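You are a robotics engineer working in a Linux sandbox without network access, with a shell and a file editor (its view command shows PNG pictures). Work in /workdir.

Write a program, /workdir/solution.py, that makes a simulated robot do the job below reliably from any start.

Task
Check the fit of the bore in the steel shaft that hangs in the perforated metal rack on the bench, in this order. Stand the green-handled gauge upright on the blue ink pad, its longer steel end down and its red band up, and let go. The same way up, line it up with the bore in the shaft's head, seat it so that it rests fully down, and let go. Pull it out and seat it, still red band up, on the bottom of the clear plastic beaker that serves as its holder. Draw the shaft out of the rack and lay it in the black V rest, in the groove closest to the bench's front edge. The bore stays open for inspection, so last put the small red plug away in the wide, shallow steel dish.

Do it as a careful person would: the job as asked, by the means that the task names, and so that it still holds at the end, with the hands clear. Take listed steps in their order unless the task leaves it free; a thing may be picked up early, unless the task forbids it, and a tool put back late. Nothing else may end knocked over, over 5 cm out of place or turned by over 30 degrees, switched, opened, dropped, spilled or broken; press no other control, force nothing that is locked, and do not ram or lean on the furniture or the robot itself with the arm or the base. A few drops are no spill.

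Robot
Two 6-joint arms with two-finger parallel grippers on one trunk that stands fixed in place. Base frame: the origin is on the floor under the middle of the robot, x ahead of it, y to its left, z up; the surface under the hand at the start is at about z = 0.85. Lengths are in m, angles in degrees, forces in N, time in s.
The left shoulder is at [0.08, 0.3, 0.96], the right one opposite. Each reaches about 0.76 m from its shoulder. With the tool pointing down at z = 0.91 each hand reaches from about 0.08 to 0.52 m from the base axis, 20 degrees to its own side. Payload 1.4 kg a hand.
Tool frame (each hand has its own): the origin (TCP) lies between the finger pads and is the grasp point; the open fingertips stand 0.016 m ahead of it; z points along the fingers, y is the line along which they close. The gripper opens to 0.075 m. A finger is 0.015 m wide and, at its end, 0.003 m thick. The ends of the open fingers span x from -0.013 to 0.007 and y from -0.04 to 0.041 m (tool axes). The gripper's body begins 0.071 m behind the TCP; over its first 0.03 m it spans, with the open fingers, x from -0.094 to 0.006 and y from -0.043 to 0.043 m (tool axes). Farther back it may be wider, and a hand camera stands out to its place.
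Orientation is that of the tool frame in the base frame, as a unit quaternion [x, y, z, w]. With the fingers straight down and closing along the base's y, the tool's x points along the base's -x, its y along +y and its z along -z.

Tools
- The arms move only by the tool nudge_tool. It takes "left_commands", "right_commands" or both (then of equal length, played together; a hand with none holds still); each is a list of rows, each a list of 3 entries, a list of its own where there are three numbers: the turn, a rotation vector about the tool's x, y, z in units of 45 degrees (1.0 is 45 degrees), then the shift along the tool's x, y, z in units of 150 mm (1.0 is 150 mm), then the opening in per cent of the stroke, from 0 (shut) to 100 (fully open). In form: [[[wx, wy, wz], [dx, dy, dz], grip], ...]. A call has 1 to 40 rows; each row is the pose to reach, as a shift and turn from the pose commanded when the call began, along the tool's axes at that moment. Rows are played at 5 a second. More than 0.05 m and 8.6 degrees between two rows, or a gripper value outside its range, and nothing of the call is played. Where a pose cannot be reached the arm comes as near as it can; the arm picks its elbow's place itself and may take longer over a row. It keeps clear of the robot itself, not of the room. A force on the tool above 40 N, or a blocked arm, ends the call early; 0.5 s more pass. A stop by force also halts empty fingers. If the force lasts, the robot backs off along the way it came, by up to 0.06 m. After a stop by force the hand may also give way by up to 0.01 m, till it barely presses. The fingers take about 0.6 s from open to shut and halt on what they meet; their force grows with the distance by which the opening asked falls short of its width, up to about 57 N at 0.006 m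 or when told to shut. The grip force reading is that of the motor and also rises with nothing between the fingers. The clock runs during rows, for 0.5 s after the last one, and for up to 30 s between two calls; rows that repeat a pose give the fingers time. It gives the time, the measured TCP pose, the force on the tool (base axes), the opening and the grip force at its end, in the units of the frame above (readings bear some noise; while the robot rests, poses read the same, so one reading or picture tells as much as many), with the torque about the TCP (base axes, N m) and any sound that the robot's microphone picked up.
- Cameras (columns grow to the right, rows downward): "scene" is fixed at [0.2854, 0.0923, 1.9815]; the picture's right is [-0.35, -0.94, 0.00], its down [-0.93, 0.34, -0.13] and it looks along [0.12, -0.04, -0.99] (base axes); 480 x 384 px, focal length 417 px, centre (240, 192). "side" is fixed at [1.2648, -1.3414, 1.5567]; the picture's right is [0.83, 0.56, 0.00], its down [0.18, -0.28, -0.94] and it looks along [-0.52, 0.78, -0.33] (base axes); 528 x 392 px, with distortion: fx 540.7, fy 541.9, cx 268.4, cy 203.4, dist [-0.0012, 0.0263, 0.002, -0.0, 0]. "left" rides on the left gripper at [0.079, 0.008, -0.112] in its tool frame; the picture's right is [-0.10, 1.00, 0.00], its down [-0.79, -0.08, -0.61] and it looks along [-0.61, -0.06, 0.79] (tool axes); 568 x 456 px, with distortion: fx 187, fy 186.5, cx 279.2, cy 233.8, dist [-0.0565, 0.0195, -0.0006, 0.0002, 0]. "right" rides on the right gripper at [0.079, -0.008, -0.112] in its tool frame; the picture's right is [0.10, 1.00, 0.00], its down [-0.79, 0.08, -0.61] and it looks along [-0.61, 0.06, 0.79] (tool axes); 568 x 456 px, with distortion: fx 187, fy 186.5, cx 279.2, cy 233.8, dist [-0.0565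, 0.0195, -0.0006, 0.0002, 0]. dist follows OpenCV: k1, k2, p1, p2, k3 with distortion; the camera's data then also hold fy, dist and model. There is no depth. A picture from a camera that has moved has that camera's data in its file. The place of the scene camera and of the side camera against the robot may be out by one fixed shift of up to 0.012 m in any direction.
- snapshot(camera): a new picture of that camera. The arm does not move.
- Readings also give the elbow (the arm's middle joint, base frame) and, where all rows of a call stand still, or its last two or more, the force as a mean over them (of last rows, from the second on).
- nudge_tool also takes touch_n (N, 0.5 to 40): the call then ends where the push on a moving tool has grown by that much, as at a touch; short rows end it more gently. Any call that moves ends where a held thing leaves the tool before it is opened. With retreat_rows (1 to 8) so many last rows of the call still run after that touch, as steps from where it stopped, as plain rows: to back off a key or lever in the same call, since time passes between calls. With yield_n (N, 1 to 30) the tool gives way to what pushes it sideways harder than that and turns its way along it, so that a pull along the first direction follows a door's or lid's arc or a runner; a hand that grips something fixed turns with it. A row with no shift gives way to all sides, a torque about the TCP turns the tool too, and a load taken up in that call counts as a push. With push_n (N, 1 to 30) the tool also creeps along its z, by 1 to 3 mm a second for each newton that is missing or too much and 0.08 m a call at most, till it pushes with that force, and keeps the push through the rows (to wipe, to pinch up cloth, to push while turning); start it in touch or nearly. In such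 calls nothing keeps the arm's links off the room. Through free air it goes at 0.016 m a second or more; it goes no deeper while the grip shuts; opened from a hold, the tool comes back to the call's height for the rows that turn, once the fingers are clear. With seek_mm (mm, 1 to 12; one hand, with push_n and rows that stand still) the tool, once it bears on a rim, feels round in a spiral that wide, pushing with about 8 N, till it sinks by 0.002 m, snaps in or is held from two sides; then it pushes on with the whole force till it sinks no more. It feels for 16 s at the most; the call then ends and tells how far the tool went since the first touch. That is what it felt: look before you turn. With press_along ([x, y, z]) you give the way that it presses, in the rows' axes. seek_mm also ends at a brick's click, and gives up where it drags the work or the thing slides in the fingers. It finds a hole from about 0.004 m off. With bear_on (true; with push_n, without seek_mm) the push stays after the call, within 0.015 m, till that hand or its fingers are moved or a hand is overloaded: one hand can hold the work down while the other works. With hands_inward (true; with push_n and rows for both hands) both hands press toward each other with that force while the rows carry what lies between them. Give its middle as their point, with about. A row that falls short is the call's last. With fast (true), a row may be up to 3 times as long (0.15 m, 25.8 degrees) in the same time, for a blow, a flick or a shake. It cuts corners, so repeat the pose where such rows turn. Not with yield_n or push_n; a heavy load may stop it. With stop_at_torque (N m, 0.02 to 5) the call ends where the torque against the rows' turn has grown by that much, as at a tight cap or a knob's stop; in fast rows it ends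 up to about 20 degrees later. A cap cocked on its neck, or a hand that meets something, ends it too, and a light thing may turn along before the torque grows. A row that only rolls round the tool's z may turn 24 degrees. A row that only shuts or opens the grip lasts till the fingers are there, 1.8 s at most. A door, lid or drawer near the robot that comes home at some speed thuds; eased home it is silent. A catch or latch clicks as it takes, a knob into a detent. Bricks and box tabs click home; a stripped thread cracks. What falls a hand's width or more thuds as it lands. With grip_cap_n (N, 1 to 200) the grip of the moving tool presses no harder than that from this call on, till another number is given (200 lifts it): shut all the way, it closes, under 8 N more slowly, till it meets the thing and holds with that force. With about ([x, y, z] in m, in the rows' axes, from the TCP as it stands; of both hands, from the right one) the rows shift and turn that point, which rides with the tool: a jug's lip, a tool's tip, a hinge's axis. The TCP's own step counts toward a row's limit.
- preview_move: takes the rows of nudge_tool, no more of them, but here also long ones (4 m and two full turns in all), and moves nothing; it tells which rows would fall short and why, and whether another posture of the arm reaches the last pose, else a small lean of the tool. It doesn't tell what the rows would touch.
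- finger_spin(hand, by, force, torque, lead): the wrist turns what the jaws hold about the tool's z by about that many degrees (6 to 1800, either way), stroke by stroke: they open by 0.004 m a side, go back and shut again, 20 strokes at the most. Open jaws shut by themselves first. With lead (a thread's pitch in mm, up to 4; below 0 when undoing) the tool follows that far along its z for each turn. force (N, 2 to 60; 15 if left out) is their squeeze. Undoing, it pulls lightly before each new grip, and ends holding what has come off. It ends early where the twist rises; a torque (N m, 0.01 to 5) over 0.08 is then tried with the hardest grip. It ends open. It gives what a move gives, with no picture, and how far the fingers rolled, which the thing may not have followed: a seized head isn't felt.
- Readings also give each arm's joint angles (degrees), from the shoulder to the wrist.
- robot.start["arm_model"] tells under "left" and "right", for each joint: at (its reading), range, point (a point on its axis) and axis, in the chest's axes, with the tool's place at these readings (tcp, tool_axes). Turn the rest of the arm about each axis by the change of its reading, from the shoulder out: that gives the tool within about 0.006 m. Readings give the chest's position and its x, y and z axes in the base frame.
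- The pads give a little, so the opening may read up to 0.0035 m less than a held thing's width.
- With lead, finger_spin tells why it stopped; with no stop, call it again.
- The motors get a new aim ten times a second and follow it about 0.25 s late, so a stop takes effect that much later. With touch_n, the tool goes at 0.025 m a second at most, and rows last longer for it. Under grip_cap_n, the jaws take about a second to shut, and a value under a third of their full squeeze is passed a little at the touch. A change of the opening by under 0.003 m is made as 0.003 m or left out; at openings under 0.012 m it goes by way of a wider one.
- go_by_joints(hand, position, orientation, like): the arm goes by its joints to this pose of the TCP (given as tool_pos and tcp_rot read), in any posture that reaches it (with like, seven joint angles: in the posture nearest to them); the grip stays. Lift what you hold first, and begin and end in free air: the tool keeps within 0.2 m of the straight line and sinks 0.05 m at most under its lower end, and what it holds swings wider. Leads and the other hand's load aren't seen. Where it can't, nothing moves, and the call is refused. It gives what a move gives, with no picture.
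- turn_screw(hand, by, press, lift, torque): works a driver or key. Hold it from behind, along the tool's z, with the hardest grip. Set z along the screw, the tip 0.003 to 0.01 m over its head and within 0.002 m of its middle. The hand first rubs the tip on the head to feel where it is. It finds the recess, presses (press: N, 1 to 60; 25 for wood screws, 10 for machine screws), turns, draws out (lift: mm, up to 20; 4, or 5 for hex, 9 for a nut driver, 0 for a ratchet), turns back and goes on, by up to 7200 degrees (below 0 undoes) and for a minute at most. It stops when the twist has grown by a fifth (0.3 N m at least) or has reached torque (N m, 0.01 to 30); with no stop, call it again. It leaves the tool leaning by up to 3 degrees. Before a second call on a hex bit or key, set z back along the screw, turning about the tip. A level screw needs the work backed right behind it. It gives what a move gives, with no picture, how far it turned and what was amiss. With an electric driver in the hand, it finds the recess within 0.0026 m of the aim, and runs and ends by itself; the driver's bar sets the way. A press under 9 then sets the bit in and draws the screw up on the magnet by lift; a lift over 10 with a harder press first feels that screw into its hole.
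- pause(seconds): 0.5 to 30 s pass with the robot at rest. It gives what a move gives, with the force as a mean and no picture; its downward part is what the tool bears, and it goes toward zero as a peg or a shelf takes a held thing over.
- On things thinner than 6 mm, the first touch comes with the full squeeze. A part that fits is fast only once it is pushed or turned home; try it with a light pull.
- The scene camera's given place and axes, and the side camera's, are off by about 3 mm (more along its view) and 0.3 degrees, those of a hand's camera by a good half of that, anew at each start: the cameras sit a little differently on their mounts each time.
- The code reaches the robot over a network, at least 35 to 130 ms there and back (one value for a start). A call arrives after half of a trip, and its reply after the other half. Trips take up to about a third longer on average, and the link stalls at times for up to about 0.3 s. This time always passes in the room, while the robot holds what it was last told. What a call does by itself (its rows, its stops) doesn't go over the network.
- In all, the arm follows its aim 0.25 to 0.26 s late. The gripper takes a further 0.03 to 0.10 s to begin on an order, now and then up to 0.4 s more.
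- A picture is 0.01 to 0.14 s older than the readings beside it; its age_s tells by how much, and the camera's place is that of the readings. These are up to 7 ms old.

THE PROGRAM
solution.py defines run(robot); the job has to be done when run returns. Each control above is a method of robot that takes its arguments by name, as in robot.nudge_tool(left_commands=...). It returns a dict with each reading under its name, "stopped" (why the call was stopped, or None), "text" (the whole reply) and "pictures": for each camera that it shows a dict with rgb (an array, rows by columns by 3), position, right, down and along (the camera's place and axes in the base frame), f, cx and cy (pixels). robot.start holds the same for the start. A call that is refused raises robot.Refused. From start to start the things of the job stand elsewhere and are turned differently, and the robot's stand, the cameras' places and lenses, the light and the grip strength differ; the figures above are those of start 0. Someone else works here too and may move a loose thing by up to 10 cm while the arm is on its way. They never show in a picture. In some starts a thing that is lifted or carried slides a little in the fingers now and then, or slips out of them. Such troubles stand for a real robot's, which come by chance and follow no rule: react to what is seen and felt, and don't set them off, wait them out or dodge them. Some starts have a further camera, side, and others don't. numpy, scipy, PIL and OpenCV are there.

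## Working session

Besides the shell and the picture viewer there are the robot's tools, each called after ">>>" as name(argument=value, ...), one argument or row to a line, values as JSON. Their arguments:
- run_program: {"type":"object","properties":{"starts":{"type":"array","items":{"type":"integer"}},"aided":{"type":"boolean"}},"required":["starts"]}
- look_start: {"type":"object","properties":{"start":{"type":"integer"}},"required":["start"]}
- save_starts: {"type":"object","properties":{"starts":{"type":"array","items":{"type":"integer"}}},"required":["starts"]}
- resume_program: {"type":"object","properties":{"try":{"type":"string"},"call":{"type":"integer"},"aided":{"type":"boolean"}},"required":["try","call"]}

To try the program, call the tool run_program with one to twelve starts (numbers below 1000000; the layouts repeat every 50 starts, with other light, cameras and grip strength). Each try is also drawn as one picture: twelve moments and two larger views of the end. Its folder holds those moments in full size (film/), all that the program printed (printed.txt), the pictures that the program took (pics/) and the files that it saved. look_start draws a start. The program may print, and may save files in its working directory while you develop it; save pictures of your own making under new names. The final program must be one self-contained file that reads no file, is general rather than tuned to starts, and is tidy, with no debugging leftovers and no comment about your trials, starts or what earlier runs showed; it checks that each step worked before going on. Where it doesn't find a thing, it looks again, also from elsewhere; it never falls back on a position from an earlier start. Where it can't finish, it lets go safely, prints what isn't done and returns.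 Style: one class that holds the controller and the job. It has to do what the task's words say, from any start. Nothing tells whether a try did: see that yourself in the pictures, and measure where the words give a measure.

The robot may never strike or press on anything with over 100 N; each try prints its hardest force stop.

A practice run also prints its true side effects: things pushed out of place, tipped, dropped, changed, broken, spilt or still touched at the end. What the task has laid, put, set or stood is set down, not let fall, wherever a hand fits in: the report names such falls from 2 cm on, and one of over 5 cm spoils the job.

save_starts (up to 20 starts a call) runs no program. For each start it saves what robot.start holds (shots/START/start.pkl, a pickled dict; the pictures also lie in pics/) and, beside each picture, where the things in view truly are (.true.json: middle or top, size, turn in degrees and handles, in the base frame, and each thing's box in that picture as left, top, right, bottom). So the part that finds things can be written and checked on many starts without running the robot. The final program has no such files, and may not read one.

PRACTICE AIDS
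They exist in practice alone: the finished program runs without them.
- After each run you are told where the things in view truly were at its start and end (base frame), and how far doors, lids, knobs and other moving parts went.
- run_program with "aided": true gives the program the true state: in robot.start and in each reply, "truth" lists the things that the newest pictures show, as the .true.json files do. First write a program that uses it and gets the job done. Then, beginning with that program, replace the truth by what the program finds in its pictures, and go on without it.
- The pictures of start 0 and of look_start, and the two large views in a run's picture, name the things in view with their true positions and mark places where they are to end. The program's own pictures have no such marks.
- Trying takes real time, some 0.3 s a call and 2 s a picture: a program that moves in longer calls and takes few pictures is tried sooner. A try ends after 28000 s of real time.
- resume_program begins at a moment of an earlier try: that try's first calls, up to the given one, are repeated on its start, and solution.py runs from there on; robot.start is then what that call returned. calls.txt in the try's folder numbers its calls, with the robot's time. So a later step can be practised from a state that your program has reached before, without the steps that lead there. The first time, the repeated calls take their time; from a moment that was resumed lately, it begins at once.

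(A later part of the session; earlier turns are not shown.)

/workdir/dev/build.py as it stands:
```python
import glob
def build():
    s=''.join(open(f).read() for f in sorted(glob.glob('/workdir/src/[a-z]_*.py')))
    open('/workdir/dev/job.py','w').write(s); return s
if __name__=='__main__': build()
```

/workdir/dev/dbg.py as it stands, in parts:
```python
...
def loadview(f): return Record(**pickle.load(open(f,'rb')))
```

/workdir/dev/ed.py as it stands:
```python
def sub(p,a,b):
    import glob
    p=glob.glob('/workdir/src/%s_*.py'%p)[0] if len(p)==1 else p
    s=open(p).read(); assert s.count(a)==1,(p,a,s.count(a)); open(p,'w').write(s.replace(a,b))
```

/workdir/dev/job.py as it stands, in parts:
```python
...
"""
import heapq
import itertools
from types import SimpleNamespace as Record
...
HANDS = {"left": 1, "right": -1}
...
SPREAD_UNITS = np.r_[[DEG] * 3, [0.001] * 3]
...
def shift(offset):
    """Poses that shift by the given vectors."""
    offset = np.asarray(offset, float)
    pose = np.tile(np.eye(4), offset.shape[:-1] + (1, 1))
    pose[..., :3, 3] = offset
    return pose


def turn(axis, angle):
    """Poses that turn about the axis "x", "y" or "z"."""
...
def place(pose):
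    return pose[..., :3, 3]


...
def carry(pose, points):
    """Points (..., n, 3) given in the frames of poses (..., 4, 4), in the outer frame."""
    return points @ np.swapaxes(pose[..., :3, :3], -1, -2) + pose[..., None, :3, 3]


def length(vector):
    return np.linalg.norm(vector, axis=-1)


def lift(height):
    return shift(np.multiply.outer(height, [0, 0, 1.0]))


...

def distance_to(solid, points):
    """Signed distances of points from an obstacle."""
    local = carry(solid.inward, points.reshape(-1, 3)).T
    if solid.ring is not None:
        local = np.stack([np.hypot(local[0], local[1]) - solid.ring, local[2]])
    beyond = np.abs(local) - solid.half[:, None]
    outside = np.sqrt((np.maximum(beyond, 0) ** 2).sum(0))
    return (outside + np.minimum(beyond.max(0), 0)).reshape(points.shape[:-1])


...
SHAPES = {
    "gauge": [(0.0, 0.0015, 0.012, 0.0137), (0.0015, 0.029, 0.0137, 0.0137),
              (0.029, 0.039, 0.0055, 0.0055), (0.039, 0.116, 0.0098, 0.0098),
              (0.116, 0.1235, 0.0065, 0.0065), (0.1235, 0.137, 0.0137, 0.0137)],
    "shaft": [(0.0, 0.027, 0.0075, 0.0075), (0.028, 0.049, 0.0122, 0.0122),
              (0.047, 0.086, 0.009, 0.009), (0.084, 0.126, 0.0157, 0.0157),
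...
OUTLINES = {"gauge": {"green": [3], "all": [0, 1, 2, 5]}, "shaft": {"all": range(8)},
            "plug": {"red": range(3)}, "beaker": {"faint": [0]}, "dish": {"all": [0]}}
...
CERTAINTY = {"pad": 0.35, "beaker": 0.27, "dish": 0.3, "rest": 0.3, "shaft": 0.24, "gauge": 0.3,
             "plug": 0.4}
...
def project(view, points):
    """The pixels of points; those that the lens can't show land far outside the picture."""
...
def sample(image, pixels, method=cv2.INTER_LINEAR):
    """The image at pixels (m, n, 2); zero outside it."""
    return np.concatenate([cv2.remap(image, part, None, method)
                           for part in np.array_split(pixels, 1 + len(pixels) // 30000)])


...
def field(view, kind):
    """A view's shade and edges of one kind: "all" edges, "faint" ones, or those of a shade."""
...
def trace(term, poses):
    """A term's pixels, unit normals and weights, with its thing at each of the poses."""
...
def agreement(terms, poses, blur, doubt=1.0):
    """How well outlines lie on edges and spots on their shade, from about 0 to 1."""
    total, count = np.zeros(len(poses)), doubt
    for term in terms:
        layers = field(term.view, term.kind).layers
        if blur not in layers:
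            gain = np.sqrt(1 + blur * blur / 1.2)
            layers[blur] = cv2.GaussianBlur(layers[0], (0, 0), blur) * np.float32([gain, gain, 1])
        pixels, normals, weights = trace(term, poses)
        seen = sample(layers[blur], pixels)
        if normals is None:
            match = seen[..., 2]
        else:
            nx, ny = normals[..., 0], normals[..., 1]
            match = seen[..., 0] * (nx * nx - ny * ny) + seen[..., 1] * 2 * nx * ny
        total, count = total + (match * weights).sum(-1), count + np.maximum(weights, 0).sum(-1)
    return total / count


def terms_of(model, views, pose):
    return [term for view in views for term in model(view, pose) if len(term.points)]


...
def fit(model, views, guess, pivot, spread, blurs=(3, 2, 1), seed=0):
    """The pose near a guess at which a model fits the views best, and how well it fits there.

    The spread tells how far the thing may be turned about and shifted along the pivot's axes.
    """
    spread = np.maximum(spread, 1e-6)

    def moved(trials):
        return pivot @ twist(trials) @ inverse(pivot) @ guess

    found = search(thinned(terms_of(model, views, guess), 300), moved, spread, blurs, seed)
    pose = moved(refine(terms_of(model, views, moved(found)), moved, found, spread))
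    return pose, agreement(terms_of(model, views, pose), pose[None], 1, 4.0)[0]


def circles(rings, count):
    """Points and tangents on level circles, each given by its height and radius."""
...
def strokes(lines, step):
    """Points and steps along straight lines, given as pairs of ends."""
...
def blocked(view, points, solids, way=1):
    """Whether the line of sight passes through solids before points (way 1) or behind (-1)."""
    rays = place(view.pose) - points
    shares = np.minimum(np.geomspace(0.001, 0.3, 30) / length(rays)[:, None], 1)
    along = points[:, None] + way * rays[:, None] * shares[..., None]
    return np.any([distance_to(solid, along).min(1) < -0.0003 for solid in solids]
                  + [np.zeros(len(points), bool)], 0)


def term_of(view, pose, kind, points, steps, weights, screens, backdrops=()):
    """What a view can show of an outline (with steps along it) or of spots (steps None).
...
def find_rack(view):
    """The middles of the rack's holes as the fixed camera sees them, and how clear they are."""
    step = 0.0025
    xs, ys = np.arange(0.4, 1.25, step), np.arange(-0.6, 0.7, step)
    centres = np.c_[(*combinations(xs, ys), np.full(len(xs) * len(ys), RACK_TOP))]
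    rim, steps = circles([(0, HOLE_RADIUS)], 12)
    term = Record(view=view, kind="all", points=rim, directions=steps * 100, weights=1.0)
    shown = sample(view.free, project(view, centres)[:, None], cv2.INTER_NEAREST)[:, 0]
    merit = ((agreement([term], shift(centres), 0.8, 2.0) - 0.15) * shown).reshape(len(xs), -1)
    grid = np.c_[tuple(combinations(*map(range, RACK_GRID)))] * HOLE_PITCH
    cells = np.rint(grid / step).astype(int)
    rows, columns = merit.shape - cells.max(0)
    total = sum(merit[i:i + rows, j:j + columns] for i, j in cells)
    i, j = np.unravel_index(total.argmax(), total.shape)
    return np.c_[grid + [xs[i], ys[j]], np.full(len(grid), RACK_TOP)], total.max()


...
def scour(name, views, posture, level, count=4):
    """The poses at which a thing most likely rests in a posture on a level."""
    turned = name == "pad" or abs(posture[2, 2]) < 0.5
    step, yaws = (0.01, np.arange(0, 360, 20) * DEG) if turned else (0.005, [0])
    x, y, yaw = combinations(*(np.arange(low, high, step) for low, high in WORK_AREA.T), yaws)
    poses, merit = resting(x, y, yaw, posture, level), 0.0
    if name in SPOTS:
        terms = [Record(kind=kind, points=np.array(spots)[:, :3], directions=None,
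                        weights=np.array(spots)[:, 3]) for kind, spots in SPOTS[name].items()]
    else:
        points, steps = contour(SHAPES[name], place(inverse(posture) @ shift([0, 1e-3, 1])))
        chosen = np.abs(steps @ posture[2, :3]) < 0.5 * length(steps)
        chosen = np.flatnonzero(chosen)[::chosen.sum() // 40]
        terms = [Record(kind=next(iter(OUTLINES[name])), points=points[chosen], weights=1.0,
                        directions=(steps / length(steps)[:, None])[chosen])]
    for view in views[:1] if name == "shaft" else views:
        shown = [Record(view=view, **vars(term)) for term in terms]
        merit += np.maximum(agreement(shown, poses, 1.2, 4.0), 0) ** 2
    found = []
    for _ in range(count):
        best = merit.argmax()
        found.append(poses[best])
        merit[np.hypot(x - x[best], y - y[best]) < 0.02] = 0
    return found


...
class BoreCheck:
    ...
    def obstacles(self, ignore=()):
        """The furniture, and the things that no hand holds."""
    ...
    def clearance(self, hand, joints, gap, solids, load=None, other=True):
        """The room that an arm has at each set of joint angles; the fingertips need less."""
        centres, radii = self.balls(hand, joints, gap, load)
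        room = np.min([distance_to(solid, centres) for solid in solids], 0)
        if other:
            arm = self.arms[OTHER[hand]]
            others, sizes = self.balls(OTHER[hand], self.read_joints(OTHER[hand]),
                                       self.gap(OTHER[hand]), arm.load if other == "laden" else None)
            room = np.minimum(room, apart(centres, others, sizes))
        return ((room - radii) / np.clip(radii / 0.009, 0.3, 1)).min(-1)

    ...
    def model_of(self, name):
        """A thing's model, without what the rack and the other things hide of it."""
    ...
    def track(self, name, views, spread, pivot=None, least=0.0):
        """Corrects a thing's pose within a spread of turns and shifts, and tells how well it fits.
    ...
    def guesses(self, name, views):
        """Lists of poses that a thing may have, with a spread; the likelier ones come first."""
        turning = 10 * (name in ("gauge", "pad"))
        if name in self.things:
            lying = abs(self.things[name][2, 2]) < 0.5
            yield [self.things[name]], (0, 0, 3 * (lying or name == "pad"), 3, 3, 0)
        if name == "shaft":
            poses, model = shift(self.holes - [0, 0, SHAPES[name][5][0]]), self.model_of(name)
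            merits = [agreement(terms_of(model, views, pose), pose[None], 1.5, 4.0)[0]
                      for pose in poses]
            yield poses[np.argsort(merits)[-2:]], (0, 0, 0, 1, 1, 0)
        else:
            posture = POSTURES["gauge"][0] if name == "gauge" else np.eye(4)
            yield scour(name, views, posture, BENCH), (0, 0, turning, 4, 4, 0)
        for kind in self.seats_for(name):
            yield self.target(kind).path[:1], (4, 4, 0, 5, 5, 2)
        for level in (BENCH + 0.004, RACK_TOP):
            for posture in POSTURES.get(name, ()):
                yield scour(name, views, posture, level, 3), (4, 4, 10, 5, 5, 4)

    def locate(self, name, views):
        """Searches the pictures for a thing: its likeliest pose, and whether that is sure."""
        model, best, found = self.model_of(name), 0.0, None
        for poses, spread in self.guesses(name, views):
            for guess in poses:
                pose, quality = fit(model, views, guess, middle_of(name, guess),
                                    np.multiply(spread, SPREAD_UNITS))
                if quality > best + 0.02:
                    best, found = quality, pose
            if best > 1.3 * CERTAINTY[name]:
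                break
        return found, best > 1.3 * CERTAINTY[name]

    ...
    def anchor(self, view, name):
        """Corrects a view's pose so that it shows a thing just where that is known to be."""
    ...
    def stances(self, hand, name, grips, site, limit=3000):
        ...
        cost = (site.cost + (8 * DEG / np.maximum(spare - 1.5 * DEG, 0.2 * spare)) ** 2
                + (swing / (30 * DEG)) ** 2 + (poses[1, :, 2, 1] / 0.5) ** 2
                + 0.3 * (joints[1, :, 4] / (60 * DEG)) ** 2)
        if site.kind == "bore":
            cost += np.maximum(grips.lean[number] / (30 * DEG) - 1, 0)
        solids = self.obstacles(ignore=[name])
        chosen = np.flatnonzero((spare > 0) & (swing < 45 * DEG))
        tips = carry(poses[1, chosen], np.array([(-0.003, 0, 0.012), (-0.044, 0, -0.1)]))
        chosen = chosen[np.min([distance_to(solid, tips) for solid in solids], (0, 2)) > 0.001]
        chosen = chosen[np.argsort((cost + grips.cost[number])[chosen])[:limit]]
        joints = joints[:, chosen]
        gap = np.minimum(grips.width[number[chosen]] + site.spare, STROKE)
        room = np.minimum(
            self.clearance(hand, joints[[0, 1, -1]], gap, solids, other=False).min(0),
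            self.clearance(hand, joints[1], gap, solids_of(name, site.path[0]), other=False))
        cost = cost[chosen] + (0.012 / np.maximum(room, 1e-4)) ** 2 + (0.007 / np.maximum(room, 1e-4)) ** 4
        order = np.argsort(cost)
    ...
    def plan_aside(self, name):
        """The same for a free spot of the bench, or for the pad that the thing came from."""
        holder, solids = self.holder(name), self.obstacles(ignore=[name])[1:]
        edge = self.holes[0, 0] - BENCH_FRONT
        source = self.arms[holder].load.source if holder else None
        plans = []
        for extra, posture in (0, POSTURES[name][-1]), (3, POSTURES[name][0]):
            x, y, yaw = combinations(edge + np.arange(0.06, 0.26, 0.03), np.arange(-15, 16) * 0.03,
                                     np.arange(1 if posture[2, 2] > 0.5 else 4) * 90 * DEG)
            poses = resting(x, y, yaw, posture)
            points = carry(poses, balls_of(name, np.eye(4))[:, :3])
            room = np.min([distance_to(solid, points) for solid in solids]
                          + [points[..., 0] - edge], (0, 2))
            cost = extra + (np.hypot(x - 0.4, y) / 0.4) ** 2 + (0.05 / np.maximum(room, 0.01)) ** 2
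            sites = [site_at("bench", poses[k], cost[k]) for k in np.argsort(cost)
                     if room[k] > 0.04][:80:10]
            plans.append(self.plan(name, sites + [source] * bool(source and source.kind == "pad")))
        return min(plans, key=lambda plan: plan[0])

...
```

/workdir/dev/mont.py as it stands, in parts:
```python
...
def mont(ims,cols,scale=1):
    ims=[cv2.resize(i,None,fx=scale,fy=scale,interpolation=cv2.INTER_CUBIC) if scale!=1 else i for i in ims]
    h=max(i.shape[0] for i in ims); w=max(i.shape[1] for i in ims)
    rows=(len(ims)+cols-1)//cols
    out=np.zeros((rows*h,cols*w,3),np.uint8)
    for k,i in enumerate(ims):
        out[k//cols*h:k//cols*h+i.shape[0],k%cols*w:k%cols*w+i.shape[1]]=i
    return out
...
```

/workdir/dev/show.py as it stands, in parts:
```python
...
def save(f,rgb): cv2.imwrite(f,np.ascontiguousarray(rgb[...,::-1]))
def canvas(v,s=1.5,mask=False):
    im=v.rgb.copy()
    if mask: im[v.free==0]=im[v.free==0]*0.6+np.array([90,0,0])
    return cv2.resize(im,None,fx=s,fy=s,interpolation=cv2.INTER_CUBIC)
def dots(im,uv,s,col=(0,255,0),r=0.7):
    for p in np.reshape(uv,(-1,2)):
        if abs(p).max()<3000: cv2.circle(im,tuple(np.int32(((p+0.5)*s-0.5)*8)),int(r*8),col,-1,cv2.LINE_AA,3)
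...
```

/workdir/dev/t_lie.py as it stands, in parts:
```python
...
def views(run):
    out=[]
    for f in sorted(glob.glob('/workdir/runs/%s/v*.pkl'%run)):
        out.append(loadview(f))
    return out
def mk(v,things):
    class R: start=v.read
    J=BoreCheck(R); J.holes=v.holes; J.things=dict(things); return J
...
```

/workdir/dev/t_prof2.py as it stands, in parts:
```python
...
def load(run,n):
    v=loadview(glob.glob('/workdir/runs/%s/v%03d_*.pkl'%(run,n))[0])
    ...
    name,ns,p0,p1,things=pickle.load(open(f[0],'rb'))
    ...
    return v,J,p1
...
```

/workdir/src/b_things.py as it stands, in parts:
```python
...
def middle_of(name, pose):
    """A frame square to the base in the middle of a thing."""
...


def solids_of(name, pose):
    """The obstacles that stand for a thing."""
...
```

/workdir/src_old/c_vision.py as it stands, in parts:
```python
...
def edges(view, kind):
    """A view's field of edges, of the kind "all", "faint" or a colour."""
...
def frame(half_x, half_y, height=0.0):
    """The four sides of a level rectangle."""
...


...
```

```bash
cd /workdir/dev; export OMP_NUM_THREADS=1; cat ed.py; python - <<'E'
from ed import sub
sub('c','''def contour(sections, eye):
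    """The rims and flanks of round sections, as seen from a point in their frame."""
    rings = [ring for bottom, top, lower, upper in sections
             for ring in ((bottom, lower), (top, upper))]
    flanks = []
    for bottom, top, lower, upper in sections:
        share = (lower + (upper - lower) * (eye[2] - bottom) / (top - bottom)) / length(eye[:2])
        for side in (1, -1) if abs(share) < 1 else ():
            spin = turn("z", np.arctan2(eye[1], eye[0]) + side * np.arccos(share))
            flanks.append(carry(spin, np.array([(lower, 0, bottom), (upper, 0, top)])))
    count = 16 + int(800 * max(radius for _, radius in rings))
    return [np.vstack(part) for part in zip(circles(rings, count), strokes(flanks, 0.003))]
''','''def flanks(sections, eye, sides=(1, -1), step=0.003):
    """Lines along round sections as seen from a point; sides 1 and -1 bound them."""
    lines = []
    for bottom, top, lower, upper in sections:
        share = (lower + (upper - lower) * (eye[2] - bottom) / (top - bottom)) / length(eye[:2])
        for side in sides if abs(share) < 1 else ():
            spin = turn("z", np.arctan2(eye[1], eye[0]) + side * np.arccos(share))
            lines.append(carry(spin, np.array([(lower, 0, bottom), (upper, 0, top)])))
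    return strokes(lines, step)


def contour(sections, eye):
    """The rims and flanks of round sections, as seen from a point in their frame."""
    rings = [ring for bottom, top, lower, upper in sections
             for ring in ((bottom, lower), (top, upper))]
    count = 16 + int(800 * max(radius for _, radius in rings))
    return [np.vstack(part) for part in zip(circles(rings, count), flanks(sections, eye))]
''')
sub('c','''        own = solids_of(name, pose) if len(SHAPES[name]) > 1 else []
        for kind, chosen in OUTLINES[name].items():
            backdrops = [own[index] for index in chosen] if kind in ("red", "green") else []
            terms.append(term_of(view, pose, kind, *contour([SHAPES[name][k] for k in chosen], eye),
                                 1, screens + own, backdrops))
        return terms
''','''        own = solids_of(name, pose) if len(SHAPES[name]) > 1 else []
        for kind, chosen in OUTLINES[name].items():
            backdrops = [own[index] for index in chosen] if kind in ("red", "green") else []
            points, steps = contour([SHAPES[name][k] for k in chosen], eye)
            dim = (name == "shaft") * (steps[:, 2] == 0) * (np.abs(points[:, 2] - 0.088) < 0.087)
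            terms.append(term_of(view, pose, kind, points, steps, 1 - 0.75 * dim, screens + own,
                                 backdrops))
        if name == "shaft":
            streaks = flanks(SHAPES[name], eye, np.linspace(-0.56, 0.56, 5), 0.005)
            terms.append(term_of(view, pose, "streak", *streaks, 0.5, screens + own))
        return terms
''')
sub('c','''    """A function that gives the terms of a thing in a view, apart from what the screens hide."""
''','''    """A function that gives the terms of a thing in a view, apart from what the screens hide.

    The shiny shaft shows streaks along its length, which dim the edges of its steps.
    """
''')
sub('c','''    if kind not in view.fields:
        if kind in ("all", "faint"):''','''    kind = "all" if kind == "streak" else kind
    if kind not in view.fields:
        if kind in ("all", "faint"):''')
sub('c','''    terms = [term for term in terms if term.directions is not None]
    for reach''','''    terms = [term for term in terms if term.directions is not None and term.kind != "streak"]
    for reach''')
E
python build.py; cat > t_sh.py <<'E'
from t_lie import *
# every shaft fit of the given runs again, against the truth
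SP={'anchor':(0.1,0.1,0,4,4,3)}
for run in sys.argv[1:]:
    V={v.n:v for v in views(run)}; b0=None; seen=0
    for f in sorted(glob.glob('/workdir/runs/%s/t*_shaft.pkl'%run)):
        name,ns,p0,p1,things=pickle.load(open(f,'rb')); vs=[V[n] for n in ns]; v=vs[-1]; t=v.T['steel shaft']
        if b0 is None: b0=np.r_[(v.holes[2]-v.T['bore']['c'])[:2],0] if 'bore' in v.T else np.zeros(3)
        J=mk(v,things); held=any(l and l.name=='shaft' for l in v.loads.values())
        if not held and t['tilt']>80:
            seen+=1
            if seen>5: continue
        sp=(1,5,1,5,2,4) if held else (0,0,3*(t['tilt']>80),4,4,3)
        piv=v.tools[[h for h in HANDS if v.loads[h]][0]] if held else middle_of('shaft',p0)
        p,q=job.fit(J.model_of('shaft'),vs,p0,piv,np.multiply(sp,SPREAD_UNITS))
        print(run[9:],ns,'held' if held else 'tilt%d'%t['tilt'],'q %.2f'%q,'new-old',mm(place(p@lift(.16))-place(p1@lift(.16))),'err',mm(place(p@lift(.09))-t['c']-b0).round())
E
python t_sh.py 032_start38 032_start5 032_start7 032_start20 | sed 's/  */ /g'
```

```text
def sub(p,a,b):
    import glob
    p=glob.glob('/workdir/src/%s_*.py'%p)[0] if len(p)==1 else p
    s=open(p).read(); assert s.count(a)==1,(p,a,s.count(a)); open(p,'w').write(s.replace(a,b))
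38 [16] tilt0 q 0.37 new-old [0. 0. 0.] err [5. 0. 5.]
38 [17] tilt0 q 0.36 new-old [ 0.1 0.4 -0.1] err [-5. 1. 2.]
38 [18] tilt0 q 0.41 new-old [-1.9 -0.4 0.8] err [-0. -3. -0.]
38 [27] tilt0 q 0.32 new-old [ 2.4 -1.4 2.1] err [-2. -0. 3.]
38 [28] held q 0.38 new-old [0.3 0. 0.1] err [-1. 1. 2.]
38 [29, 30] held q 0.34 new-old [-0.3 0.2 1.1] err [-2. -4. 0.]
38 [31, 32] held q 0.33 new-old [ 3.9 -0. -2.1] err [-1. -7. -1.]
38 [33, 34] tilt90 q 0.32 new-old [ 1.1 -1.5 -0.8] err [-3. -5. -4.]
38 [35] tilt90 q 0.30 new-old [ 4.5 -0.9 1.4] err [-3. -0. -1.]
38 [36] tilt90 q 0.33 new-old [ 0.6 -0.4 0.5] err [ 1. -6. 1.]
38 [45] tilt90 q 0.29 new-old [ 7.8 -2.4 -0.8] err [-3. -1. -1.]
38 [46] tilt90 q 0.33 new-old [ 0.7 -0.8 -0.3] err [ 1. -5. 0.]
5 [20] tilt0 q 0.00 new-old [0. 0. 0.] err [2. 0. 0.]
5 [21] tilt0 q 0.39 new-old [ 0.1 -0.3 -0.1] err [7. 2. 5.]
5 [22] tilt0 q 0.34 new-old [-0.1 -0. 0.1] err [ 6. -4. 1.]
5 [30] tilt0 q 0.43 new-old [ 0.2 -0.2 0.2] err [3. 3. 0.]
5 [31] held q 0.33 new-old [ 3.4 6.2 -1.3] err [ 3. 4. -1.]
5 [32, 33] held q 0.34 new-old [-0. 0. -0.3] err [-3. -0. -0.]
5 [34, 35] tilt90 q 0.35 new-old [ 0.4 -0.5 -0.2] err [-4. -2. -1.]
5 [36] tilt90 q 0.34 new-old [ 0.8 -1.5 4.3] err [-5. -2. -1.]
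5 [37] tilt90 q 0.24 new-old [10.1 -3.6 9.6] err [ 2. -4. 6.]
5 [45] tilt90 q 0.32 new-old [ 0.3 -0.3 -1. ] err [-4. 1. -1.]
5 [46] tilt90 q 0.27 new-old [-2.2 2.5 4.1] err [ 0. -3. 5.]
7 [15] tilt0 q 0.41 new-old [ 0.1 0.1 -0. ] err [1. 0. 3.]
7 [16] tilt0 q 0.38 new-old [-0.1 0.1 0. ] err [-2. -1. 2.]
7 [17] tilt0 q 0.37 new-old [-2.5 -0.3 0.3] err [0. 0. 1.]
7 [29] tilt0 q 0.39 new-old [ 2.3 -1.2 2. ] err [0. 2. 3.]
7 [30] held q 0.39 new-old [0.6 0.7 0.3] err [-2. -1. 1.]
7 [31, 32] held q 0.39 new-old [ 0.5 -1.1 1.6] err [-2. -4. 3.]
7 [33, 34] tilt90 q 0.39 new-old [-0.4 -0.1 -0.2] err [-4. -3. -0.]
7 [48] tilt90 q 0.39 new-old [ 0.3 -0.3 -0.9] err [-3. -0. -1.]
20 [37] tilt0 q 0.41 new-old [-0. 0. 0.] err [9. 3. 3.]
20 [38] tilt0 q 0.31 new-old [-0.2 -3.8 0.7] err [ 1. -1. 0.]
20 [39] tilt0 q 0.33 new-old [-1.9 -0.8 0.5] err [2. 2. 2.]
20 [44] tilt0 q 0.41 new-old [ 0. 0. -0.] err [ 2. -2. 4.]
20 [45] tilt0 q 0.38 new-old [ 0.3 1.2 -0.4] err [ 1. -1. 2.]
20 [46] tilt0 q 0.35 new-old [-1.1 -0.5 -0. ] err [0. 1. 1.]
20 [55] tilt0 q 0.31 new-old [5.7 9.6 0.2] err [0. 3. 2.]
20 [56] held q 0.35 new-old [-0.8 -0.6 -0.1] err [-1. -3. -3.]
20 [57, 58] held q 0.35 new-old [ 0.2 -0.6 2.6] err [1. 2. 2.]
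20 [59, 60] tilt90 q 0.37 new-old [ 0.2 0.2 -0.1] err [-2. 3. 1.]
20 [74] tilt90 q 0.36 new-old [-0.2 0. 0.4] err [-2. 1. 1.]
```

```bash
cd /workdir/dev; export OMP_NUM_THREADS=1; cat > t_sh2.py <<'E'
from t_lie import *
ims=[]
for run,n,sp in [('032_start5',31,(1,5,1,5,2,4)),('032_start20',55,(0,0,0,5,5,1)),('032_start38',27,(0,0,0,5,5,1))]:
    name,ns,p0,p1,things=pickle.load(open('/workdir/runs/%s/t%03d_shaft.pkl'%(run,n),'rb'))
    v=loadview(glob.glob('/workdir/runs/%s/v%03d_*.pkl'%(run,n))[0]); J=mk(v,things); model=J.model_of('shaft')
    held=any(l and l.name=='shaft' for l in v.loads.values())
    piv=v.tools[v.camera] if held else middle_of('shaft',p0)
    p,q=job.fit(model,[v],p0,piv,np.multiply(sp,SPREAD_UNITS))
    for P in p1,p:
        k=2.2; im=canvas(v,k)
        for t in terms_of(model,[v],P):
            if t.kind!='streak': dots(im,trace(t,P[None])[0],k,(0,255,0),0.7)
        c=project(v,place(P@lift(.14))[None])[0]
        im=np.ascontiguousarray(cv2.getRectSubPix(im,(450,450),tuple(float(a) for a in c*k))[::-1,::-1]); ims.append(im)
        print(run,n,'%.2f'%agreement(terms_of(model,[v],P),P[None],1,4.0)[0])
save('/workdir/v/a.png',mont(ims[::2]+ims[1::2],3))
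E
python t_sh2.py
```

```text
032_start5 31 0.39
032_start5 31 0.40
032_start20 55 0.21
032_start20 55 0.30
032_start38 27 0.33
032_start38 27 0.33
```

View /workdir/v/a.png

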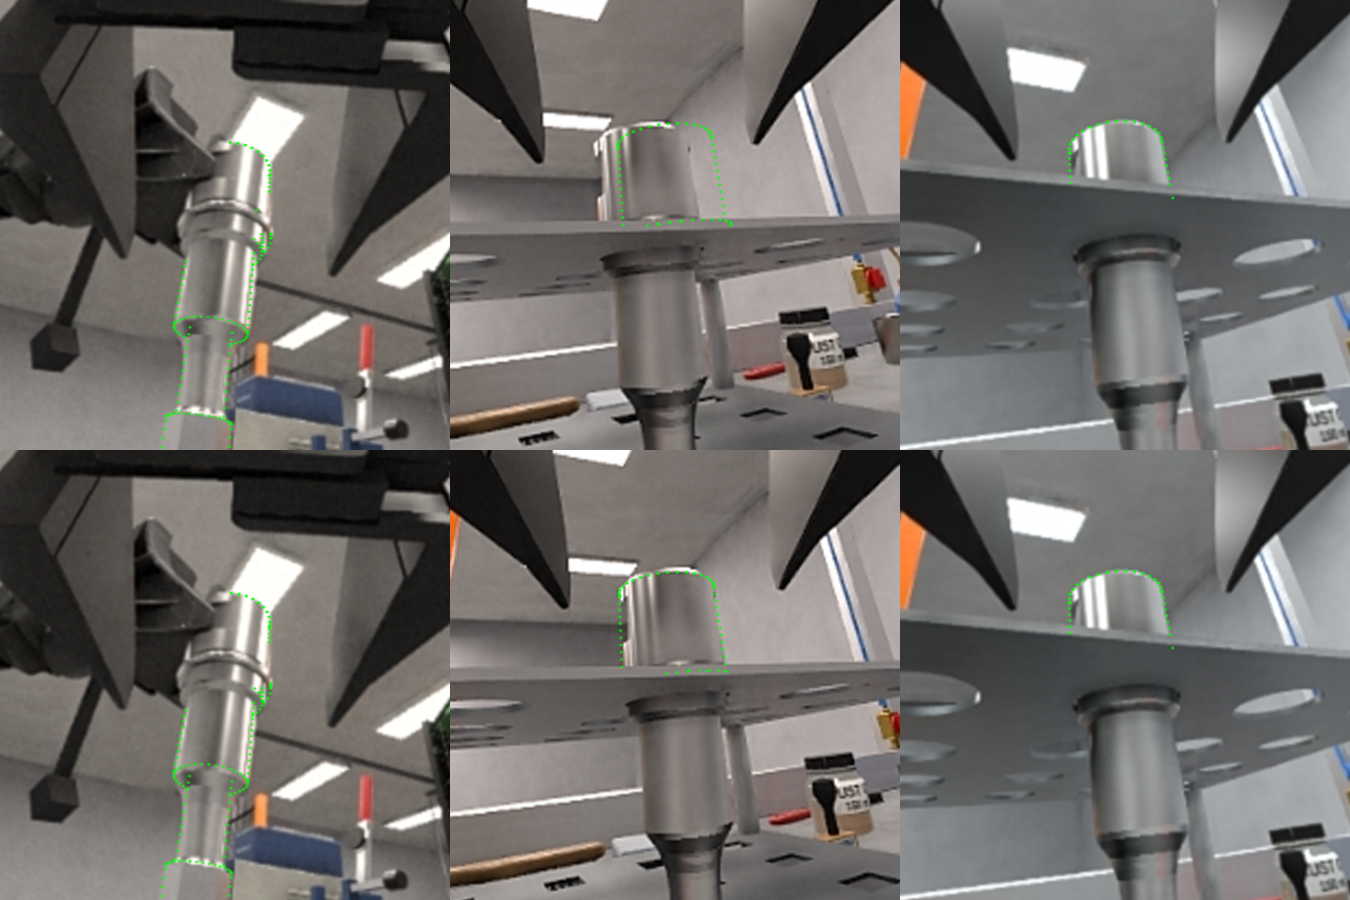

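```bash
cd /workdir/dev; export OMP_NUM_THREADS=1; cat > t_sh3.py <<'E'
from t_lie import *
for run in sys.argv[1:]:
    V={v.n:v for v in views(run)}
    for f in sorted(glob.glob('/workdir/runs/%s/t*_gauge.pkl'%run)):
        name,ns,p0,p1,things=pickle.load(open(f,'rb')); vs=[V[n] for n in ns]
        if len(ns)<2 or any(v.camera=='scene' for v in vs) or len(ns)>3: continue
        v=vs[-1]; hand=vs[0].camera
        if not v.loads[hand]: continue
        J=mk(v,v.things); ok=[J.anchor(x,'shaft') for x in vs]; vs=[x for x,k in zip(vs,ok) if k]; q=0
        for spread in (0, 0, 0, 5, 3, 4), (1, 5, 1, 5, 2, 4), (2, 15, 2, 15, 4, 12):
            q=J.track('gauge',vs,spread,v.tools[hand],1.15*q) or q
        true=v.T[TN['gauge']]['c']-v.T['steel shaft']['c']; sh=place(J.things['shaft']@lift(.09))
        e=lambda p: mm(place(p@lift(.0685))-sh-true)
        print(run[4:],ns,ok,'q %.2f'%q,'new',e(J.things['gauge']),'old',e(p1),'foot new-old',mm(place(J.things['gauge'])-place(p1)),'tilt %.1f %.1f true'%(np.arccos(J.things['gauge'][2,2])/DEG,np.arccos(p1[2,2])/DEG),v.T[TN['gauge']]['tilt'])
E
python t_sh3.py 032_start38 032_start5 032_start7 032_start20 032_start12 031_start0 031_start3 031_start12 | sed 's/  */ /g'
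```

```text
start38 [16, 17, 18] [True, True, True] q 0.34 new [-0.9 0.1 -1.6] old [-1.1 -0.3 -1.6] foot new-old [ 0.2 0.4 -0. ] tilt 0.2 0.2 true 2
start7 [15, 16, 17] [True, True, True] q 0.37 new [-0.7 0.6 -0.2] old [-0.8 0.8 -0.2] foot new-old [ 0.1 -0.2 -0. ] tilt 0.4 0.4 true 1
start20 [37, 38, 39] [True, True, True] q 0.41 new [-2.4 -0.3 -1.5] old [-2.4 -0.3 0.2] foot new-old [-0. 0.1 -1.7] tilt 0.2 0.2 true 1
start20 [44, 45, 46] [True, True, True] q 0.39 new [-0.1 1.6 -1.6] old [-0.5 0.1 -1.8] foot new-old [0.3 1.5 0.2] tilt 0.2 0.2 true 1
start3 [14, 15, 16] [True, True, True] q 0.40 new [-0.6 0.5 -0.8] old [-0.7 0.5 -0.8] foot new-old [ 0. -0. -0.] tilt 0.5 0.5 true 1
```

```bash
cd /workdir/dev; export OMP_NUM_THREADS=1; python - <<'E'
from ed import sub
sub('a','import heapq\n','import functools\nimport heapq\n')
sub('a','''def distance_to(solid, points):
    """Signed distances of points from an obstacle."""
    local = carry(solid.inward, points.reshape(-1, 3)).T
    if solid.ring is not None:
        local = np.stack([np.hypot(local[0], local[1]) - solid.ring, local[2]])
    beyond = np.abs(local) - solid.half[:, None]
    outside = np.sqrt((np.maximum(beyond, 0) ** 2).sum(0))
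    return (outside + np.minimum(beyond.max(0), 0)).reshape(points.shape[:-1])
''','''def distance_to(solids, points):
    """Signed distances of points from the nearest of some obstacles."""
    least = np.full(points.size // 3, np.inf)
    for solid in solids:
        local = carry(solid.inward, points.reshape(-1, 3)).T
        if solid.ring is not None:
            local = np.stack([np.hypot(local[0], local[1]) - solid.ring, local[2]])
        beyond = np.abs(local) - solid.half[:, None]
        outside = np.sqrt((np.maximum(beyond, 0) ** 2).sum(0))
        least = np.minimum(least, outside + np.minimum(beyond.max(0), 0))
    return least.reshape(points.shape[:-1])
''')
sub('a','import functools\n','')
sub('c','''    return np.any([distance_to(solid, along).min(1) < -0.0003 for solid in solids]
                  + [np.zeros(len(points), bool)], 0)
''','''    return distance_to(solids, along).min(1) < -0.0003
''')
sub('d','room = np.min([distance_to(solid, centres) for solid in solids], 0)','room = distance_to(solids, centres)')
sub('f','chosen[np.min([distance_to(solid, tips) for solid in solids], (0, 2)) > 0.001]','chosen[distance_to(solids, tips).min(1) > 0.001]')
sub('f','''            room = np.min([distance_to(solid, points) for solid in solids]
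                          + [points[..., 0] - edge], (0, 2))
''','''            room = np.minimum(distance_to(solids, points), points[..., 0] - edge).min(1)
''')
sub('c','''    total, count = np.zeros(len(poses)), doubt
    for term in terms:
        layers = field(term.view, term.kind).layers
        if blur not in layers:
            gain = np.sqrt(1 + blur * blur / 1.2)
            layers[blur] = cv2.GaussianBlur(layers[0], (0, 0), blur) * np.float32([gain, gain, 1])
        pixels, normals, weights = trace(term, poses)
        seen = sample(layers[blur], pixels)
''','''    if len(poses) > 5000:
        return np.concatenate([agreement(terms, part, blur, doubt)
                               for part in np.array_split(poses, 1 + len(poses) // 5000)])
    total, count, step = np.zeros(len(poses)), doubt, 1 + (blur >= 2)
    for term in terms:
        layers = field(term.view, term.kind).layers
        if blur not in layers:
            gain = np.sqrt(1 + np.float32([1, 1, 0]) * blur * blur / 1.2)
            layers[blur] = cv2.GaussianBlur(layers[0], (0, 0), blur)[::step, ::step] * gain
        pixels, normals, weights = trace(term, poses)
        seen = sample(layers[blur], pixels / step)
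''')
sub('c','''    return np.concatenate([cv2.remap(image, part, None, method)
                           for part in np.array_split(pixels, 1 + len(pixels) // 30000)])
''','''    return cv2.remap(image, pixels, None, method)
''')
sub('c','''    shown = sample(view.free, project(view, centres)[:, None], cv2.INTER_NEAREST)[:, 0]
    merit = ((agreement([term], shift(centres), 0.8, 2.0) - 0.15) * shown).reshape(len(xs), -1)
''','''    shown = sample(view.free, project(view, centres.reshape(len(xs), -1, 3)), cv2.INTER_NEAREST)
    merit = (agreement([term], shift(centres), 0.8, 2.0).reshape(len(xs), -1) - 0.15) * shown
''')
sub('c','agreement(shown, poses, 1.2, 4.0)','agreement(shown, poses, 1, 4.0)')
sub('e','pose[None], 1.5, 4.0)','pose[None], 1, 4.0)')
sub('e','''        model, best, found = self.model_of(name), 0.0, None
''','''        model, best, found = self.model_of(name), 0.0, None
        for view in views:
            view.fields.clear()
''')
E
grep -n "distance_to" ../src/*.py | cut -c1-120; python build.py; cat > t_sv.py <<'E'
from t_lie import *
import resource,re
def surveys(run):
    log=open('/workdir/runs/%s/log.txt'%run).read().split('> survey')[1:]
    for part in log:
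        ns=[int(x) for x in re.findall(r'look (\d+) ',part.split(' locate')[0])]
        if ' locate' in part: yield ns
if __name__=='__main__':
  for run in sys.argv[1:]:
    for k,ns in enumerate(surveys(run)):
        if k>2: break
        vs=[loadview(glob.glob('/workdir/runs/%s/v%03d_*.pkl'%(run,n))[0]) for n in ns]; vs=[v for v in vs if v.holes is not None]; v=vs[-1]
        J=mk(v,v.things); b0=np.r_[(v.holes[2]-v.T['bore']['c'])[:2],0] if k==0 else b0; out=[]; t0=time.time()
        for name in CERTAINTY:
            if any(l and l.name==name for l in v.loads.values()): continue
            res=[]
            def f(*a,**kw):
                r=_f(*a,**kw); res.append(r); return r
            _f=job.fit; job.fit=f; p,sure=J.locate(name,vs); job.fit=_f
            c=v.T[TN[name]]['c']+b0; good=lambda p: length((place(p@lift(MID.get(name,0)))-c)[:2])<0.012
            out.append('%s %.2f/%.2f%s'%(name[:2],max([q for p,q in res if good(p)],default=0),max([q for p,q in res if not good(p)],default=0),'' if sure else '?'))
            if sure: J.things[name]=p
        print(run[4:],k,len(vs),' '.join(out),'%.0fs'%(time.time()-t0))
  print(resource.getrusage(resource.RUSAGE_SELF).ru_maxrss//1000,'MB')
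E
python t_sv.py 032_start38 032_start5 032_start7 032_start20 032_start12 032_start47 031_start0 031_start3
```

```text
../src/a_geometry.py:211:def distance_to(solids, points):
../src/c_vision.py:231:    return distance_to(solids, along).min(1) < -0.0003
../src/d_motion.py:214:        room = distance_to(solids, centres)
../src/f_plan.py:25:        chosen = chosen[distance_to(solids, tips).min(1) > 0.001]
../src/f_plan.py:114:            room = np.minimum(distance_to(solids, points), points[..., 0] - edge).min(1)Traceback (most recent call last):
  File "/workdir/dev/t_sv.py", line 19, in <module>
    _f=job.fit; job.fit=f; p,sure=J.locate(name,vs); job.fit=_f
                                  ~~~~~~~~^^^^^^^^^
  File "/workdir/dev/job.py", line 1194, in locate
    pose, quality = fit(model, views, guess, middle_of(name, guess),
                    ~~~^^^^^^^^^^^^^^^^^^^^^^^^^^^^^^^^^^^^^^^^^^^^^
                        np.multiply(spread, SPREAD_UNITS))
                        ^^^^^^^^^^^^^^^^^^^^^^^^^^^^^^^^^^
  File "/workdir/dev/t_sv.py", line 18, in f
    r=_f(*a,**kw); res.append(r); return r
  File "/workdir/dev/dbg.py", line 83, in _lfit
    r=_fit(*a,**k); LAST[:]=r; QS.append(r[1]); return r
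  File "/workdir/dev/job.py", line 563, in fit
    found = search(thinned(terms_of(model, views, guess), 300), moved, spread, blurs, seed)
  File "/workdir/dev/job.py", line 502, in search
    merit = (agreement(terms, moved(trials), blur, doubt)
             ~~~~~~~~~^^^^^^^^^^^^^^^^^^^^^^^^^^^^^^^^^^^
  File "/workdir/dev/job.py", line 473, in agreement
    seen = sample(layers[blur], pixels / step)
  File "/workdir/dev/job.py", line 417, in sample
    return cv2.remap(image, pixels, None, method)
           ~~~~~~~~~^^^^^^^^^^^^^^^^^^^^^^^^^^^^^
cv2.error: OpenCV(4.12.0) /io/opencv/modules/imgproc/src/imgwarp.cpp:1821: error: (-215:Assertion failed) ((map1.type() == CV_32FC2 || map1.type() == CV_16SC2) && map2.empty()) || (map1.type() == CV_32FC1 && map2.type() == CV_32FC1) in function 'remap'
```

```bash
cd /workdir/dev; export OMP_NUM_THREADS=1; python - <<'E'
from ed import sub
sub('c','    return cv2.remap(image, pixels, None, method)\n','    return cv2.remap(image, np.asarray(pixels, np.float32), None, method)\n')
sub('c','''    slope = sample(edges.slope, (pixels[:, None] + normals[:, None] * steps[:, None])
                   .astype(np.float32), cv2.INTER_CUBIC)
''','''    slope = sample(edges.slope, pixels[:, None] + normals[:, None] * steps[:, None],
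                   cv2.INTER_CUBIC)
''')
sub('c','1 + (blur >= 2)\n','2 if blur >= 2 else 1\n')
sub('c','np.sqrt(1 + np.float32([1, 1, 0]) * blur * blur / 1.2)','np.sqrt(1 + np.array([1, 1, 0]) * blur * blur / 1.2, dtype=np.float32)')
E
python build.py; python t_sv.py 032_start38 032_start5 032_start7 032_start20 032_start12 032_start47 031_start0 031_start3
```

```text
start38 0 8 pa 0.59/0.36 be 0.46/0.23 di 0.44/0.29 re 0.46/0.39 sh 0.24/0.20? ga 0.43/0.34 pl 0.68/0.00 22s
start38 1 8 pa 0.60/0.00 be 0.45/0.00 di 0.44/0.00 re 0.42/0.00 sh 0.31/0.12? ga 0.42/0.00 pl 0.70/0.00 14s
start38 2 7 pa 0.61/0.00 be 0.45/0.00 di 0.47/0.00 re 0.41/0.00 sh 0.27/0.21? ga 0.41/0.00 pl 0.60/0.00 11s
start5 0 7 pa 0.58/0.26 be 0.42/0.24 di 0.50/0.35 re 0.50/0.43 sh 0.27/0.19? ga 0.46/0.31 pl 0.66/0.24 15s
start5 1 5 pa 0.59/0.00 be 0.44/0.00 di 0.47/0.00 re 0.46/0.00 sh 0.30/0.17? ga 0.47/0.34 pl 0.66/0.00 10s
start5 2 7 pa 0.62/0.00 be 0.40/0.00 di 0.50/0.00 re 0.41/0.00 sh 0.23/0.12? ga 0.41/0.00 pl 0.69/0.00 12s
start7 0 8 pa 0.63/0.31 be 0.47/0.16 di 0.46/0.32 re 0.51/0.39 sh 0.25/0.22? ga 0.48/0.16 pl 0.73/0.00 20s
start7 1 8 pa 0.67/0.00 be 0.41/0.00 di 0.44/0.00 re 0.47/0.00 sh 0.27/0.21? ga 0.43/0.00 pl 0.61/0.00 15s
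start20 0 8 pa 0.56/0.33 be 0.43/0.21 di 0.41/0.33 re 0.52/0.44 sh 0.28/0.13? ga 0.47/0.37 pl 0.64/0.00 20s
start20 1 8 pa 0.63/0.00 be 0.45/0.00 di 0.39/0.00? re 0.56/0.00 sh 0.30/0.16? ga 0.44/0.31 pl 0.70/0.00 23s
start20 2 7 pa 0.64/0.00 be 0.43/0.00 di 0.43/0.00 re 0.55/0.00 sh 0.28/0.15? ga 0.44/0.00 pl 0.72/0.00 16s
start12 0 7 pa 0.66/0.33 be 0.48/0.22 di 0.56/0.33 re 0.48/0.40 sh 0.22/0.33 ga 0.44/0.33 pl 0.71/0.00 20s
start12 1 7 pa 0.55/0.00 be 0.44/0.00 di 0.53/0.00 re 0.51/0.00 sh 0.20/0.28? ga 0.39/0.26 pl 0.71/0.00 25s
start12 2 8 pa 0.65/0.00 be 0.43/0.00 di 0.46/0.00 re 0.43/0.00 sh 0.24/0.26? ga 0.47/0.00 pl 0.75/0.00 17s
start47 0 8 pa 0.56/0.38 be 0.44/0.21 di 0.44/0.33 re 0.52/0.45 sh 0.22/0.18? ga 0.40/0.32? pl 0.59/0.00 35s
start0 0 8 pa 0.66/0.30 be 0.44/0.13 di 0.50/0.24 re 0.56/0.41 sh 0.28/0.21? ga 0.47/0.31 pl 0.68/0.00 24s
start0 1 8 pa 0.65/0.00 be 0.42/0.00 di 0.49/0.00 re 0.51/0.00 sh 0.31/0.00 ga 0.40/0.24 pl 0.64/0.00 12s
start0 2 8 pa 0.50/0.00 be 0.40/0.00 di 0.48/0.00 re 0.49/0.00 sh 0.32/0.00 ga 0.39/0.08 pl 0.65/0.00 7sTraceback (most recent call last):
  File "/workdir/dev/t_sv.py", line 19, in <module>
    _f=job.fit; job.fit=f; p,sure=J.locate(name,vs); job.fit=_f
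                                  ~~~~~~~~^^^^^^^^^
  File "/workdir/dev/job.py", line 1194, in locate
    pose, quality = fit(model, views, guess, middle_of(name, guess),
                    ~~~^^^^^^^^^^^^^^^^^^^^^^^^^^^^^^^^^^^^^^^^^^^^^
                        np.multiply(spread, SPREAD_UNITS))
                        ^^^^^^^^^^^^^^^^^^^^^^^^^^^^^^^^^^
  File "/workdir/dev/t_sv.py", line 18, in f
    r=_f(*a,**kw); res.append(r); return r
  File "/workdir/dev/dbg.py", line 83, in _lfit
    r=_fit(*a,**k); LAST[:]=r; QS.append(r[1]); return r
  File "/workdir/dev/job.py", line 564, in fit
    pose = moved(refine(terms_of(model, views, moved(found)), moved, found, spread))
                        ~~~~~~~~^^^^^^^^^^^^^^^^^^^^^^^^^^^^
  File "/workdir/dev/job.py", line 484, in terms_of
    return [term for view in views for term in model(view, pose) if len(term.points)]
                                               ~~~~~^^^^^^^^^^^^
  File "/workdir/dev/job.py", line 688, in model
    terms.append(term_of(view, pose, "streak", *streaks, 0.5, screens + own))
                 ~~~~~~~^^^^^^^^^^^^^^^^^^^^^^^^^^^^^^^^^^^^^^^^^^^^^^^^^^^^
  File "/workdir/dev/job.py", line 631, in term_of
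    shown = sample(view.free, pixels[None], cv2.INTER_NEAREST)[0] > 0
            ~~~~~~^^^^^^^^^^^^^^^^^^^^^^^^^^^^^^^^^^^^^^^^^^^^
  File "/workdir/dev/job.py", line 417, in sample
    return cv2.remap(image, np.asarray(pixels, np.float32), None, method)
           ~~~~~~~~~^^^^^^^^^^^^^^^^^^^^^^^^^^^^^^^^^^^^^^^^^^^^^^^^^^^^^
cv2.error: OpenCV(4.12.0) /io/opencv/modules/imgproc/src/imgwarp.cpp:1703: error: (-215:Assertion failed) !_map1.empty() in function 'remap'
```

```bash
cd /workdir/dev; export OMP_NUM_THREADS=1; python - <<'E'
from ed import sub
sub('c','''    return cv2.remap(image, np.asarray(pixels, np.float32), None, method)
''','''    if not pixels.size:
        return np.zeros(pixels.shape[:2] + image.shape[2:])
    return cv2.remap(image, pixels.astype(np.float32), None, method)
''')
E
python build.py; cat > t_sv2.py <<'E'
from t_sv import *
for run in sys.argv[1:]:
    ns=next(surveys(run)); vs=[loadview(glob.glob('/workdir/runs/%s/v%03d_*.pkl'%(run,n))[0]) for n in ns]; vs=[v for v in vs if v.holes is not None]; v=vs[-1]
    J=mk(v,{}); model=J.model_of('shaft'); poses=shift(J.holes-[0,0,0.132])
    m=np.array([agreement(terms_of(model,vs,p),p[None],1,4.0)[0] for p in poses]); print(run,'holes',m[2].round(2),np.sort(np.delete(m,2))[::-1][:3].round(2))
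    p=poses[2]
    for x in vs:
        print('   ',x.n,x.camera[0],'d%.2f'%length(place(x.pose)-place(p@lift(.16))),' '.join('%s %.2f/%.0f'%(t.kind,agreement([t],p[None],1,1e-3)[0],t.weights.sum()) for t in terms_of(model,[x],p)))
E
python t_sv2.py 032_start12 032_start47 032_start38
```

```text
032_start12 holes 0.22 [0.07 0.07 0.05]
    1 s d0.98 dark 0.32/19 all 0.43/51 streak -0.06/3
    2 l d0.40 dark 0.31/16 all 0.28/49 streak -0.11/17
    3 l d0.28 dark 0.01/18 all 0.30/61 streak 0.17/26
    4 l d0.59 dark 0.00/7 all 0.15/24 streak 0.19/9
    5 r d0.37 dark 0.24/15 all 0.37/48 streak -0.10/17
    6 r d0.26 dark -0.00/19 all 0.36/65 streak 0.02/29
    7 r d0.55 dark 0.01/8 all 0.20/26 streak -0.04/10
032_start47 holes 0.22 [0.04 0.04 0.03]
    1 s d1.10 dark 0.47/14 all 0.14/39 streak 0.21/5
    2 l d0.43 dark 0.18/14 all 0.28/44 streak -0.04/16
    3 l d0.31 dark 0.00/16 all 0.32/54 streak 0.22/23
    4 l d0.44 dark 0.15/12 all 0.32/37 streak 0.03/13
    5 l d0.61 dark 0.00/7 all 0.15/23 streak 0.12/9
    6 r d0.43 dark 0.24/12 all 0.34/39 streak -0.10/14
    7 r d0.33 dark 0.02/14 all 0.39/49 streak 0.07/21
    8 r d0.62 dark 0.14/7 all 0.33/23 streak 0.02/9
032_start38 holes 0.24 [0.1  0.09 0.08]
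    1 s d0.97 dark 0.35/18 all 0.37/50 streak -0.03/2
    2 l d0.41 dark 0.32/15 all 0.31/46 streak -0.11/16
    3 l d0.31 dark -0.00/16 all 0.36/54 streak 0.21/24
    4 l d0.43 dark 0.26/12 all 0.35/37 streak -0.07/13
    5 l d0.61 dark 0.00/7 all 0.24/23 streak 0.12/9
    6 r d0.44 dark 0.26/12 all 0.32/39 streak -0.11/14
    7 r d0.32 dark 0.02/15 all 0.40/51 streak 0.01/22
    8 r d0.61 dark 0.06/7 all 0.37/21 streak -0.06/9
```

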